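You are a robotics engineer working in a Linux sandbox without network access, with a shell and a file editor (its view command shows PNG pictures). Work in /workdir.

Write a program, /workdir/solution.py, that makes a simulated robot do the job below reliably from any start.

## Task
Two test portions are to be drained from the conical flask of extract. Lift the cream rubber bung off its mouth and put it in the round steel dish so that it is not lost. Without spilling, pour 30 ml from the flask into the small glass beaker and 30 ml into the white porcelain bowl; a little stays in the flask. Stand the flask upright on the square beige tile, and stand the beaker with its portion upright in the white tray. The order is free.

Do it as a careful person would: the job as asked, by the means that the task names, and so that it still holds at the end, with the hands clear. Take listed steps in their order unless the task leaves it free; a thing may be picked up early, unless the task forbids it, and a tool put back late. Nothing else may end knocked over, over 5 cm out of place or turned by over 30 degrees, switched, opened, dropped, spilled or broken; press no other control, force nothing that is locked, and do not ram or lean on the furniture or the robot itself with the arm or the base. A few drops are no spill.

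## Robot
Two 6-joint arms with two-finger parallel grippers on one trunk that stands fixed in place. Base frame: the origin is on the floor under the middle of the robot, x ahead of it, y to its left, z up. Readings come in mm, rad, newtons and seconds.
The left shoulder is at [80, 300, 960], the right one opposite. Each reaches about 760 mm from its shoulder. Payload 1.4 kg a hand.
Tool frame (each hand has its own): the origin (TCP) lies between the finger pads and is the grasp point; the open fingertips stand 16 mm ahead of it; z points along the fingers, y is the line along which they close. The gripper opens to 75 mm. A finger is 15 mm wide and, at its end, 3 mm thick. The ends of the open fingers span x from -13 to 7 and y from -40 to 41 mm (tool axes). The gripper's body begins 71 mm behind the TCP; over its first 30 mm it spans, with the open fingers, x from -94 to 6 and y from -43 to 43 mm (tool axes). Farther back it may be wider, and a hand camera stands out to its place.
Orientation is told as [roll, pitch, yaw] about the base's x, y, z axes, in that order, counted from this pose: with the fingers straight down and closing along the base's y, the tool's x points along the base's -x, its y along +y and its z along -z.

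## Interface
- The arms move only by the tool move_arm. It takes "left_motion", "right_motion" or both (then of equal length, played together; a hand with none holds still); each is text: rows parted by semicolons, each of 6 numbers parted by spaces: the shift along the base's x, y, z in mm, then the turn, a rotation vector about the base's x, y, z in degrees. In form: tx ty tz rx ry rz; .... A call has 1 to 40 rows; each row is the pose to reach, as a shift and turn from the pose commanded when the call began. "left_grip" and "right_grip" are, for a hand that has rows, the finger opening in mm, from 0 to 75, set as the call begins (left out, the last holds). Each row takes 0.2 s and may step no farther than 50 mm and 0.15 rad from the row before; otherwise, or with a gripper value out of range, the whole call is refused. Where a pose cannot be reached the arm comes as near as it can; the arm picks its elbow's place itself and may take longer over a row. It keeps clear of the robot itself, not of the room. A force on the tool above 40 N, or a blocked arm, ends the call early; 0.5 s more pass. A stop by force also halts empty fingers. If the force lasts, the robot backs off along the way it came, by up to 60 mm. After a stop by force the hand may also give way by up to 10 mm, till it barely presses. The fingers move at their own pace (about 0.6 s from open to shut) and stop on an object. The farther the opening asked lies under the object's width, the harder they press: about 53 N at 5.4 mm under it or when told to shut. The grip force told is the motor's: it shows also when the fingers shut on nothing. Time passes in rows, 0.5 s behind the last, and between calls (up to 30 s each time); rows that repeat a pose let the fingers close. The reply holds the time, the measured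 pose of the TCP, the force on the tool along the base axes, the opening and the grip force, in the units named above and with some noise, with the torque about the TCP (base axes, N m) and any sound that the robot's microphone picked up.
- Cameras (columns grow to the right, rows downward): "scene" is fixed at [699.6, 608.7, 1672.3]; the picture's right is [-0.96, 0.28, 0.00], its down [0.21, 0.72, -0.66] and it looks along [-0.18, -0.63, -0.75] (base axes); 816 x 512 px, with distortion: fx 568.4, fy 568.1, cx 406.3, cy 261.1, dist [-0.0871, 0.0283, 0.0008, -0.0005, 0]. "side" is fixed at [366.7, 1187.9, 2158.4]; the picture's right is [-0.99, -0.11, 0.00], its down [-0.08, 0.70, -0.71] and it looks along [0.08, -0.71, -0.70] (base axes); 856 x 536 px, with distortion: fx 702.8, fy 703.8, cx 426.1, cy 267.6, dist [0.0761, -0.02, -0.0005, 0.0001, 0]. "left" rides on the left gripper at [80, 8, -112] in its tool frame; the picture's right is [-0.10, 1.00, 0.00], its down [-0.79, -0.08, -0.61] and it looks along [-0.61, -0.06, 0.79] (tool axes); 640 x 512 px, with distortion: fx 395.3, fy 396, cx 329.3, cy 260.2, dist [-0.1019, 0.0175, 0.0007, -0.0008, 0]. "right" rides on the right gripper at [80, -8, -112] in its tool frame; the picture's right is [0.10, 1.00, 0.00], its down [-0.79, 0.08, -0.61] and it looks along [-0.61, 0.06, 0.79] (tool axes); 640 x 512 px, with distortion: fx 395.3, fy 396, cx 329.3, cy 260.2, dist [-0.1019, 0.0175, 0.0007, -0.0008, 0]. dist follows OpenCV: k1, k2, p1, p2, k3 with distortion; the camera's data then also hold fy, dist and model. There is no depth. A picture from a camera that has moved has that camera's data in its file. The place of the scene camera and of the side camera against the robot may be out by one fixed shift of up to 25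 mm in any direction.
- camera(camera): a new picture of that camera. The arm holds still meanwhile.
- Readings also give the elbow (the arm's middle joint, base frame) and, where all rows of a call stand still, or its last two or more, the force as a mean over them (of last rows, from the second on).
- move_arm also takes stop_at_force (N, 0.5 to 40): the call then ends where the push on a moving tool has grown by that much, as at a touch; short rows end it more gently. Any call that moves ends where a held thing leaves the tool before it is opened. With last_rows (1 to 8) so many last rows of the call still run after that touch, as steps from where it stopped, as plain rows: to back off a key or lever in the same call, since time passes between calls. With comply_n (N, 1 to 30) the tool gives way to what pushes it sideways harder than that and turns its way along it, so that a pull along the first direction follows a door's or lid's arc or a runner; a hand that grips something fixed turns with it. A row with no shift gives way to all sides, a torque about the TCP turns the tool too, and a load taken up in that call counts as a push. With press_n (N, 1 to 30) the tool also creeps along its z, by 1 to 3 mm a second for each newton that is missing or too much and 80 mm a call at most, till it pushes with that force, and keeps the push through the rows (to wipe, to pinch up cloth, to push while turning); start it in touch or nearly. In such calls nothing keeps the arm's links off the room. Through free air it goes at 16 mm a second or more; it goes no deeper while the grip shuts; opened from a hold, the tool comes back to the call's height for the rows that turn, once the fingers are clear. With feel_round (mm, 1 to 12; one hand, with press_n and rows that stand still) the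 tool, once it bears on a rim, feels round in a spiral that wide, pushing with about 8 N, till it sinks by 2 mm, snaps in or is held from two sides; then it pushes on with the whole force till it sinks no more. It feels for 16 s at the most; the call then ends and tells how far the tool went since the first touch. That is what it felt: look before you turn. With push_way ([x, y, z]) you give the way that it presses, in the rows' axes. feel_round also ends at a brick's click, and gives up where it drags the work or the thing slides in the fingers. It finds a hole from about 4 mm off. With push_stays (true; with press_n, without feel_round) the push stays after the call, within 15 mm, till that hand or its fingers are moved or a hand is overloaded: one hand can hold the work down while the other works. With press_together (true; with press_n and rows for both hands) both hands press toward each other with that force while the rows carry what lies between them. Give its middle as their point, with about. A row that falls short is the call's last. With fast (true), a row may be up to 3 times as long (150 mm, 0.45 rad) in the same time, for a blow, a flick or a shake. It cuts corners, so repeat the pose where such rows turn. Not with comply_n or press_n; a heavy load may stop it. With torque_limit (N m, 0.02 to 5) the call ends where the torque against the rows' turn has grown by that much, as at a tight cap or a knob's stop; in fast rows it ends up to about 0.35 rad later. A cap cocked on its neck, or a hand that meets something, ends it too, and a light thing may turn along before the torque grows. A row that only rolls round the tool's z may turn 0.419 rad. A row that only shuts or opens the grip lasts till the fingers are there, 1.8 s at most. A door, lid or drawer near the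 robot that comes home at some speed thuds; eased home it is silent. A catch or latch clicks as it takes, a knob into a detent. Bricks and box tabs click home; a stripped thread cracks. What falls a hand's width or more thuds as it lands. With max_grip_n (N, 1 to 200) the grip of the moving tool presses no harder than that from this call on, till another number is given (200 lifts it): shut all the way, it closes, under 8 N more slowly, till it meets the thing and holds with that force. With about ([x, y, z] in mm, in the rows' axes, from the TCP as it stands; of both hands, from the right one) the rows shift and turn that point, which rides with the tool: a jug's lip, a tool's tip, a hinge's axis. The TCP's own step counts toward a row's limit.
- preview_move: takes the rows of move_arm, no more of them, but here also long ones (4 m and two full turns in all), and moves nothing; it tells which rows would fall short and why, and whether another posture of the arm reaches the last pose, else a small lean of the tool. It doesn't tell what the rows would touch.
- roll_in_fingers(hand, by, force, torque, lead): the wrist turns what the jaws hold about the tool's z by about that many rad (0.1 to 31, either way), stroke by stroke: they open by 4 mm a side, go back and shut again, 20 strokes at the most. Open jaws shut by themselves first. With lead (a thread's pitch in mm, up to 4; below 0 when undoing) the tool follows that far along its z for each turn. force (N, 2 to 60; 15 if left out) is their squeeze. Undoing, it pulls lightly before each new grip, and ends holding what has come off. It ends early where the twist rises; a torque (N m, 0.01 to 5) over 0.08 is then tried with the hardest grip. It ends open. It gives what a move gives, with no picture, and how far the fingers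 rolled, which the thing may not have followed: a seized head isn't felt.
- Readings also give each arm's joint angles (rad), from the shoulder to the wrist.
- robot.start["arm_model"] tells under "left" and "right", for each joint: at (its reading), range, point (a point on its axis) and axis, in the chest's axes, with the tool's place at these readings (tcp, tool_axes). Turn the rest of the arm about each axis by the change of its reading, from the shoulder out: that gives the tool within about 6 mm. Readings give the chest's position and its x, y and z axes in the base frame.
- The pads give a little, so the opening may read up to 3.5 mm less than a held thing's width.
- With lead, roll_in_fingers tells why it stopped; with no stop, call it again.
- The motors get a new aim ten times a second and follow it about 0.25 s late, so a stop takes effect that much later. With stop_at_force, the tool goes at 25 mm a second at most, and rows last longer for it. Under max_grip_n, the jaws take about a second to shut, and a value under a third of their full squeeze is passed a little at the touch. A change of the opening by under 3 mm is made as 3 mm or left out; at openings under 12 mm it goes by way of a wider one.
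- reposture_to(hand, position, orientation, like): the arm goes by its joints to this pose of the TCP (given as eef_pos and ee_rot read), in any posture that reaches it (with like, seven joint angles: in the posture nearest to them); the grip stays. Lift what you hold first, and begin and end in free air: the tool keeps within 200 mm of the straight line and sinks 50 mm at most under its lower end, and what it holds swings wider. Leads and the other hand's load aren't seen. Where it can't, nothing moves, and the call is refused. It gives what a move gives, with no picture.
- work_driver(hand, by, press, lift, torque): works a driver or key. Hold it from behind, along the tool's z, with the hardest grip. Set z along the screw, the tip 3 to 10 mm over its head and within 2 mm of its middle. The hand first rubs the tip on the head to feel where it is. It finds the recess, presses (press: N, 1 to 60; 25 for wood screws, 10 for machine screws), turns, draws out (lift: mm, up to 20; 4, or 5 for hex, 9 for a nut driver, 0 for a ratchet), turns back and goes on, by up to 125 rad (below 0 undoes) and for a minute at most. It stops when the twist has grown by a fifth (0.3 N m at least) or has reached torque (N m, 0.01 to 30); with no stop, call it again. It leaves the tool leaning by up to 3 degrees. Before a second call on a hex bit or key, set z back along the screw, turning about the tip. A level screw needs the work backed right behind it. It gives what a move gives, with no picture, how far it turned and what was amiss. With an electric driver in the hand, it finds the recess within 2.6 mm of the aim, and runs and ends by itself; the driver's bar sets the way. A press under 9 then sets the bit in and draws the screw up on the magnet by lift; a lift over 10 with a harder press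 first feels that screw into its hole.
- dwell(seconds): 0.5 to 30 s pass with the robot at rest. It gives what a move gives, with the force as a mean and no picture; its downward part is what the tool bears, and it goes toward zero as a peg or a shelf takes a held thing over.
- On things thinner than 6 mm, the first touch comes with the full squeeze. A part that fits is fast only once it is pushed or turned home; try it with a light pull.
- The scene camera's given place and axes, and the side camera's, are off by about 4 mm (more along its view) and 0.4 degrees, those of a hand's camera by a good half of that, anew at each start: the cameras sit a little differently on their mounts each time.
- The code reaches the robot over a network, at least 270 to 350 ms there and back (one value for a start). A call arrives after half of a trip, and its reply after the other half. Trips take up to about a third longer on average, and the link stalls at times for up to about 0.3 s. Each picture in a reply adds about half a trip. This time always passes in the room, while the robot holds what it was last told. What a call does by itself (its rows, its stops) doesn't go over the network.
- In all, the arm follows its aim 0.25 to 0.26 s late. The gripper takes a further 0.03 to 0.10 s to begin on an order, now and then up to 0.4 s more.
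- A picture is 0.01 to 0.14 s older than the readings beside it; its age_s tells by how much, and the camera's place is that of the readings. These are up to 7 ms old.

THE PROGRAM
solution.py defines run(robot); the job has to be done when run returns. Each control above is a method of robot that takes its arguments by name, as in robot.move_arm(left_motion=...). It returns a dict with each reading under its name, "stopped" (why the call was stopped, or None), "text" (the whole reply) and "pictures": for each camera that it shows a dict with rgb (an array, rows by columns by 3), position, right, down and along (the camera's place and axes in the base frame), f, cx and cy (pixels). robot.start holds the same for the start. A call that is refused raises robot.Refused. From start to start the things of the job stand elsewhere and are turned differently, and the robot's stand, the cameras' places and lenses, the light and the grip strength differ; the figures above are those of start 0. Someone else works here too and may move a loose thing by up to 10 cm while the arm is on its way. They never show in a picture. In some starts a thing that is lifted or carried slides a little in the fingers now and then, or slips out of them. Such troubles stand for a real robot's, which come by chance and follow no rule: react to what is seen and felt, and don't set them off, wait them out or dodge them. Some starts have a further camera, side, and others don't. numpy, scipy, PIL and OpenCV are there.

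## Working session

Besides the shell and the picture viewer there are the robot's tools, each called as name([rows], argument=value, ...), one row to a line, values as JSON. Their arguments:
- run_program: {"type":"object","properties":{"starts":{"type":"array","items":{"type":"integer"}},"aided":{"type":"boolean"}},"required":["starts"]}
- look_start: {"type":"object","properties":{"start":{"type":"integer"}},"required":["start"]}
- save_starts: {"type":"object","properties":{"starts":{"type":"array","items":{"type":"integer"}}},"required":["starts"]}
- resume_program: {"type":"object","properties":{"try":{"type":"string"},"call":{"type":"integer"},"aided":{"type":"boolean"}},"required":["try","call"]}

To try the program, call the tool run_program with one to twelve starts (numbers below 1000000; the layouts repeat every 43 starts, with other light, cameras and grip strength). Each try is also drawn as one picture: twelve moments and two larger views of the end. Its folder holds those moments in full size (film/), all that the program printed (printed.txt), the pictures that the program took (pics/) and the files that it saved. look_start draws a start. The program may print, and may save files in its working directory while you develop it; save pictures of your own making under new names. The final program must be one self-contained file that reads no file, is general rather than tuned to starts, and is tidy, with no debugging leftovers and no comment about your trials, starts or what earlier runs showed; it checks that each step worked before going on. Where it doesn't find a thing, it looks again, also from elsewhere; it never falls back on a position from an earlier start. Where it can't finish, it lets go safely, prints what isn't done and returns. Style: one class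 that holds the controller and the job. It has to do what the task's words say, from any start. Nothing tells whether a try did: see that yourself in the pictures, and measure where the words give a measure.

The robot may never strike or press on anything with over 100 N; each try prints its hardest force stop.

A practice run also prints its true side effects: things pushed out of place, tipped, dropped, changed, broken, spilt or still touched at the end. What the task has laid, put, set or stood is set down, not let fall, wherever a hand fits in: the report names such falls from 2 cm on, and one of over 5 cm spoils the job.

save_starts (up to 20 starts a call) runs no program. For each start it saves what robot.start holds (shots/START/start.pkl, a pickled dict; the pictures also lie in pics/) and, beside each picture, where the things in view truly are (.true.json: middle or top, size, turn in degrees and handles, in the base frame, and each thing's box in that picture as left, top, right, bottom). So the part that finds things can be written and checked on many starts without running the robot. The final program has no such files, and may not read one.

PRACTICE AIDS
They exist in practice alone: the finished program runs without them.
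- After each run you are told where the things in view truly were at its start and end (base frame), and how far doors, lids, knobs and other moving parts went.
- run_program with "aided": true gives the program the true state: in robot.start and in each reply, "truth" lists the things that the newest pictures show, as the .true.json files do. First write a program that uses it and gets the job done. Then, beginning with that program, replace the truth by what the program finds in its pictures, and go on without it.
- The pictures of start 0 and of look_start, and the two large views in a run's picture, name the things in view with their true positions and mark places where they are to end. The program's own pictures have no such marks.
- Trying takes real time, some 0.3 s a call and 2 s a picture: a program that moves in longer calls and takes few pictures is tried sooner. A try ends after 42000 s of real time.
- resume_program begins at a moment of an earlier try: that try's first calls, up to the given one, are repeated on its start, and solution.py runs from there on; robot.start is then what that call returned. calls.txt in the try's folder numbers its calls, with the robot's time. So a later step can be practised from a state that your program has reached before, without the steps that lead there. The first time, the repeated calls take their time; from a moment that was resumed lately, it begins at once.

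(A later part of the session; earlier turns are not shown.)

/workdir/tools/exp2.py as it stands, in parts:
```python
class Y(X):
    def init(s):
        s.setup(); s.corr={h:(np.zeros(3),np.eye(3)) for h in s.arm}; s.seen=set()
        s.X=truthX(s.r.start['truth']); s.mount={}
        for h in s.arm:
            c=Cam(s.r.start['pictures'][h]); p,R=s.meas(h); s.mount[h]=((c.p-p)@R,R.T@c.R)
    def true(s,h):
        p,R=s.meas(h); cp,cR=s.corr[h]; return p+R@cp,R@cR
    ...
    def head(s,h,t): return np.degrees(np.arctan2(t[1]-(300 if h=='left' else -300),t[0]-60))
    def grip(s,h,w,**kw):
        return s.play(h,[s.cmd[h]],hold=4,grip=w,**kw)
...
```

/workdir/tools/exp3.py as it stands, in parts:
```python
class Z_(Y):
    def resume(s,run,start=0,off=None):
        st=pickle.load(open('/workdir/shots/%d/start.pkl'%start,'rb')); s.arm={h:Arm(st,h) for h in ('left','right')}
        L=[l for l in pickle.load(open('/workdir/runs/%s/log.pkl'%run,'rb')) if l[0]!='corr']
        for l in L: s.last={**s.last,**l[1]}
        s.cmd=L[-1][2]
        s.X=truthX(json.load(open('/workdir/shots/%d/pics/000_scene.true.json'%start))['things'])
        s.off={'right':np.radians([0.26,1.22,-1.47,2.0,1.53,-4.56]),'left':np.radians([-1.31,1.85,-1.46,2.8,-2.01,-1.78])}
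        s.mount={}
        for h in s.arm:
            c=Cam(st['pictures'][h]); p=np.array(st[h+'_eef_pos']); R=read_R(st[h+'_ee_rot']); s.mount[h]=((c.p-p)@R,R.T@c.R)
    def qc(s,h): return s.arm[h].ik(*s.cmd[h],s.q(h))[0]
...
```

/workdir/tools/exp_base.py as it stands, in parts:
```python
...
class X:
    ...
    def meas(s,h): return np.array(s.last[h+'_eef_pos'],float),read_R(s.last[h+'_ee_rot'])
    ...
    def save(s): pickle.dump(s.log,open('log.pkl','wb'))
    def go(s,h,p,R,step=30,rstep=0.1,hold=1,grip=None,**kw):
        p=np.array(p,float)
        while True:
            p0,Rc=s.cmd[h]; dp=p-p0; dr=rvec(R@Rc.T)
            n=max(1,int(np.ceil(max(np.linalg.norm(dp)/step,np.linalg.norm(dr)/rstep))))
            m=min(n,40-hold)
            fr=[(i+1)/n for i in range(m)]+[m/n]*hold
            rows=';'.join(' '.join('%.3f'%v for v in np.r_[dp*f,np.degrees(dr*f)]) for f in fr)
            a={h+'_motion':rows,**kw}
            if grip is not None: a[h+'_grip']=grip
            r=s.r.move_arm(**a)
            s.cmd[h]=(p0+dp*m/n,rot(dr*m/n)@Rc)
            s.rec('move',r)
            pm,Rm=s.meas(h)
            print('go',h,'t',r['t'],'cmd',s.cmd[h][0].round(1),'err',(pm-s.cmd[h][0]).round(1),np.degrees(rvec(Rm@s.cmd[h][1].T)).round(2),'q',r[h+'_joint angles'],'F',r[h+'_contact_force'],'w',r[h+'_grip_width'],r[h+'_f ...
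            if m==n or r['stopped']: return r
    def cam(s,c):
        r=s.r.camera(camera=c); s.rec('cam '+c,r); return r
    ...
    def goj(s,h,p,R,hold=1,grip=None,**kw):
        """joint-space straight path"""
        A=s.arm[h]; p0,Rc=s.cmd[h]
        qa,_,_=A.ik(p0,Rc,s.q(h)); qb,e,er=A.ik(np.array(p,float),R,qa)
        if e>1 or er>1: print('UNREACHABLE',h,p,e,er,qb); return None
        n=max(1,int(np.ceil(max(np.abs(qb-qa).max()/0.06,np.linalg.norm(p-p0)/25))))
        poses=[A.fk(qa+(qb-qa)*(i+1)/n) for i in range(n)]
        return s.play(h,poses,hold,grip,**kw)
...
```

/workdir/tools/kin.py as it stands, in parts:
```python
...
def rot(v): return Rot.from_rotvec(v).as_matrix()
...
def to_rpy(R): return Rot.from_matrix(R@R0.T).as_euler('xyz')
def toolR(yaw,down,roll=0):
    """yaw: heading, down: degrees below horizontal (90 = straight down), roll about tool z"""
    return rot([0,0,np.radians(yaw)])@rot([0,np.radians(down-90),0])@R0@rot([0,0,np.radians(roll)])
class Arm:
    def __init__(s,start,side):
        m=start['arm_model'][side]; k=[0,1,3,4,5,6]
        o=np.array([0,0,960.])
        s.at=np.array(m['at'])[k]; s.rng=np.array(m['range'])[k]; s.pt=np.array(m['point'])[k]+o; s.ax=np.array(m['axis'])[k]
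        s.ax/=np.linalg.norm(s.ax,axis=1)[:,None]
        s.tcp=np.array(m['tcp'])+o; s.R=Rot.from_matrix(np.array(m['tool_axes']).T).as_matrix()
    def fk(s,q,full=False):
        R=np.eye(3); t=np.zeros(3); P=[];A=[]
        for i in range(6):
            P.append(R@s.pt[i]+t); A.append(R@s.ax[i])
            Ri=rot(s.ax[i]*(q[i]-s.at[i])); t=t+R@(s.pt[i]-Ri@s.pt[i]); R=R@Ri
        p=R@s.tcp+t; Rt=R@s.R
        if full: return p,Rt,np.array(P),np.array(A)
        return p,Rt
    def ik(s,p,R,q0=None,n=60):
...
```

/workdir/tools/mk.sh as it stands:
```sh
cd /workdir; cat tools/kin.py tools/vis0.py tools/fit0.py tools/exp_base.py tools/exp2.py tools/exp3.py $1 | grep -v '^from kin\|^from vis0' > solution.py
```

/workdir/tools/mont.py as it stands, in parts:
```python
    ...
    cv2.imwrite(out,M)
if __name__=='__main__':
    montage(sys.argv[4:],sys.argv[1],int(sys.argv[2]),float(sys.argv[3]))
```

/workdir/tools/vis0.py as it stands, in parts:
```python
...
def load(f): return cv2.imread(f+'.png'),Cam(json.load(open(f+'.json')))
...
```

```bash
cd /workdir; cat > /tmp/e1.py <<'E'
def run(robot):
    x=Y(robot); x.init(); Z=np.array([0,0,1.])
    rng=np.random.default_rng(int(robot.start['pictures']['scene']['position'][0]))
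    park={h:(np.array([290.,300 if h=='left' else -300,1020]),toolR(0,45)) for h in x.arm}
    for h in x.arm: x.goj(h,*park[h])
    for c in robot.start['pictures']: x.cam(c)
    for h in x.arm:
        A=x.arm[h]; n=0
        while n<14:
            names=['dish','bowl','tile','flask','beaker'] if h=='right' else ['tray','bowl','flask','beaker']
            t=np.r_[x.X[rng.choice(names)][:2],810]
            roll=rng.choice([0,0,0,-100,-60,60,100]) if n>2 else 0
            az=x.head(h,t)+rng.uniform(-25,25); elev=rng.uniform(25,55); R=toolR(az,elev+(15 if roll==0 else 0),roll)
            v=R@rot([0,np.radians(-18),0])[:,2]
            p=t-rng.uniform(280,420)*v-R@x.mount[h][0]
            q,e,er=A.ik(p,R,x.q(h))
            if e>.2 or er>.2 or (np.minimum(q-A.rng[:,0],A.rng[:,1]-q)<.08).any() or q[2]<.5: continue
            ok=True
            for f in np.linspace(0,1,12):
                pp,RR,P,_=A.fk(x.q(h)*(1-f)+q*f,True)
                for c,r in [(pp,45),(pp+RR@x.mount[h][0],25),(pp+RR@[-44,0,-90],75),(P[3],60),(P[4],60)]:
                    if (c[0]+r>420 and c[2]-r<880) or (c[2]-r<965 and np.hypot(*(c[:2]-x.X['flask'][:2]))<r+60) or c[2]-r<850 or abs(c[1])>420 or c[1]*(1 if h=='left' else -1)<-120 or c[0]<180: ok=False
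            if not ok: continue
            r=x.goj(h,p,R,grip=75 if n<11 else (50,33,0)[n-11]); x.cam(h); n+=1
            if any('reach' in k for k in r): x.cmd[h]=x.meas(h)
        x.goj(h,*park[h],grip=75)
    for h in x.arm:
        x.goj(h,park[h][0]+[130,0,0],toolR(0,5))
        for w in (75,52,33,0): x.grip(h,w); x.cam(h)
    x.save()
E
sh tools/mk.sh /tmp/e1.py
```

```text
(no output)
```

run_program(starts=[3,15,25,27,31,35], aided=true)

```text
start 3: the simulator could not run this start; take another

start 15: the simulator could not run this start; take another

start 25: the simulator could not run this start; take another

start 27: the simulator could not run this start; take another

start 31: the simulator could not run this start; take another

start 35: the simulator could not run this start; take another
```

```bash
cd /workdir; ls -l --time-style=full-iso runs/*/log.pkl | cut -c25-; grep -c reach runs/0{08,09,1?}*/printed.txt
```

```text
  70634 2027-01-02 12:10:24.086829601 +0000 runs/003_start0/log.pkl
 116865 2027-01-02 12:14:18.623046366 +0000 runs/004_start0/log.pkl
 153179 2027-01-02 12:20:56.680426193 +0000 runs/005_start0/log.pkl
 127073 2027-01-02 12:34:20.043218509 +0000 runs/006_start0/log.pkl
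 171861 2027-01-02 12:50:34.644511191 +0000 runs/007_start0/log.pkl
runs/008_start15/printed.txt:0
runs/008_start25/printed.txt:0
runs/008_start27/printed.txt:0
runs/008_start3/printed.txt:0
runs/008_start31/printed.txt:0
runs/008_start35/printed.txt:0grep: runs/009*/printed.txt: No such file or directory
grep: runs/01?*/printed.txt: No such file or directory
```

```bash
cd /workdir; ls runs/008_start3 runs/008_start3/pics | head -30; cut -c1-200 runs/008_start3/printed.txt; cd tools; python3 - <<'E'
from fit0 import *
st=pickle.load(open('../shots/3/start.pkl','rb'))
A=Arm(st,'left'); q,e,er=A.ik(np.array([290.,300,1020]),toolR(0,45)); print(e,er,A.fk(q,True)[2].round())
E
ps aux --sort=-%cpu | head -4 | cut -c1-200
```

```text
runs/008_start3:
pics
printed.txt
solution.py

runs/008_start3/pics:
000_left.json
000_left.png
000_right.json
000_right.png
000_scene.json
000_scene.png
000_side.json
000_side.png
004_scene.json
004_scene.png
005_right.json
005_right.png
006_left.json
006_left.png
007_side.json
007_side.png
go left t 4.9 cmd [ 290.  300. 1020.] err [-0.5 -0.1  0. ] [-0.08  0.31 -0.08] q [-0.002, -0.712, 0.0, 2.276, 0.799, 1.569, -0.002] F [1.2, -2.1, 1.4] w 75.0 0.0 None []
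go right t 10.0 cmd [ 290. -300. 1020.] err [-0.3 -0.8 -0.3] [-0.    0.08 -0.  ] q [-0.005, -0.716, 0.0, 2.279, 0.794, 1.567, -0.003] F [1.1, 0.6, 0.5] w 75.0 0.1 None []
0.00033834232300567103 0.00010367219840544994 [[  60.  300.  919.]
 [  80.  300.  960.]
 [ -93.  300. 1159.]
 [ 151.  300. 1221.]
 [ 231.  300. 1197.]
 [ 228.  300. 1144.]]
USER       PID %CPU %MEM    VSZ   RSS TTY      STAT START   TIME COMMAND
root         1  0.2  0.3  64772 12804 ?        S<Ll Jan02   2:08 /process_api --firecracker-init --addr 0.0.0.0:2024 --max-ws-buffer-size 32768 --block-local-connections --log-vsock-port 5002 --contro
root      2261  0.0  0.0      0     0 ?        I    00:36   0:00 [kdamond.0]
```

```bash
cd /workdir; python3 - <<'E'
s=open('/tmp/e1.py').read()
s=s.replace("        while n<14:\n","        for _ in range(1500):\n            if n>=14: break\n").replace(" or c[0]<180","").replace("def run(robot):","def main(robot):")
s=s.replace("290.,300","330.,300")
open('tools/e_cal.py','w').write(s)
E
cat > tools/dog.py <<'E'
def run(robot):
    import signal,threading,os,sys
    def boom(*a): raise RuntimeError('watchdog')
    try: signal.signal(signal.SIGALRM,boom); signal.alarm(LIMIT)
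    except Exception as e: print('no alarm',e)
    t=threading.Timer(LIMIT+60,lambda:os._exit(1)); t.daemon=True; t.start()
    try: main(robot)
    finally: t.cancel()
E
cat > tools/mk.sh <<'E'
cd /workdir; (cat tools/kin.py tools/vis0.py tools/fit0.py tools/exp_base.py tools/exp2.py tools/exp3.py $1; echo "LIMIT=$2"; cat tools/dog.py) | grep -v '^from kin\|^from vis0' > solution.py
E
cat > tools/mock0.py <<'E'
import sys,pickle,json,importlib.util,os,time
from kin import *
class Mock:
    def __init__(s,n):
        s.start=pickle.load(open(f'/workdir/shots/{n}/start.pkl','rb')); s.start['truth']=json.load(open(f'/workdir/shots/{n}/pics/000_scene.true.json'))['things']
        for c in ('left','right','side'): s.start['truth']+=json.load(open(f'/workdir/shots/{n}/pics/000_{c}.true.json'))['things']
        s.A={h:Arm(s.start,h) for h in('left','right')}; s.q={h:a.at.copy() for h,a in s.A.items()}; s.t=0; s.n=0
    def rep(s):
        r={k:v for k,v in s.start.items() if k not in('pictures','arm_model')}; r['t']=round(s.t,1)
        for h,a in s.A.items():
            p,R=a.fk(s.q[h]); r[h+'_eef_pos']=list(p); r[h+'_ee_rot']=list(to_rpy(R)); r[h+'_joint angles']=[round(float(v),3) for v in np.insert(s.q[h],2,0)]
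        return r
    def move_arm(s,**k):
        for h,a in s.A.items():
            if h+'_motion' in k:
                p,R=a.fk(s.q[h]); rows=np.array([[float(v) for v in r.split()] for r in k[h+'_motion'].split(';')]); assert len(rows)<=40
                for r in rows: s.q[h],e,er=a.ik(p+r[:3],rot(np.radians(r[3:]))@R,s.q[h]); s.t+=.2
        s.t+=.9; return s.rep()
    def camera(s,camera): s.n+=1; return dict(stopped=None,pictures={camera:s.start['pictures'][camera]},truth=s.start['truth'])
if __name__=='__main__':
    sp=importlib.util.spec_from_file_location('sol','/workdir/solution.py'); m=importlib.util.module_from_spec(sp); sp.loader.exec_module(m)
    os.chdir('/tmp')
    for n in sys.argv[1:]:
        r=Mock(int(n)); t=time.time(); m.run(r); print('MOCK',n,'sim',r.t,'pics',r.n,'real',time.time()-t)
E
sh tools/mk.sh tools/e_cal.py 600; cd tools; timeout 400 python3 mock0.py 3 15 25 27 31 35 | grep MOCK
```

```text
MOCK 3 sim 179.1999999999991 pics 40 real 0.5986487865447998
MOCK 15 sim 164.39999999999975 pics 40 real 0.6016933917999268
MOCK 25 sim 190.39999999999847 pics 40 real 0.709949254989624
MOCK 27 sim 180.89999999999895 pics 40 real 0.5833015441894531
MOCK 31 sim 199.39999999999813 pics 40 real 0.7410063743591309
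MOCK 35 sim 193.39999999999839 pics 40 real 0.7553400993347168
```

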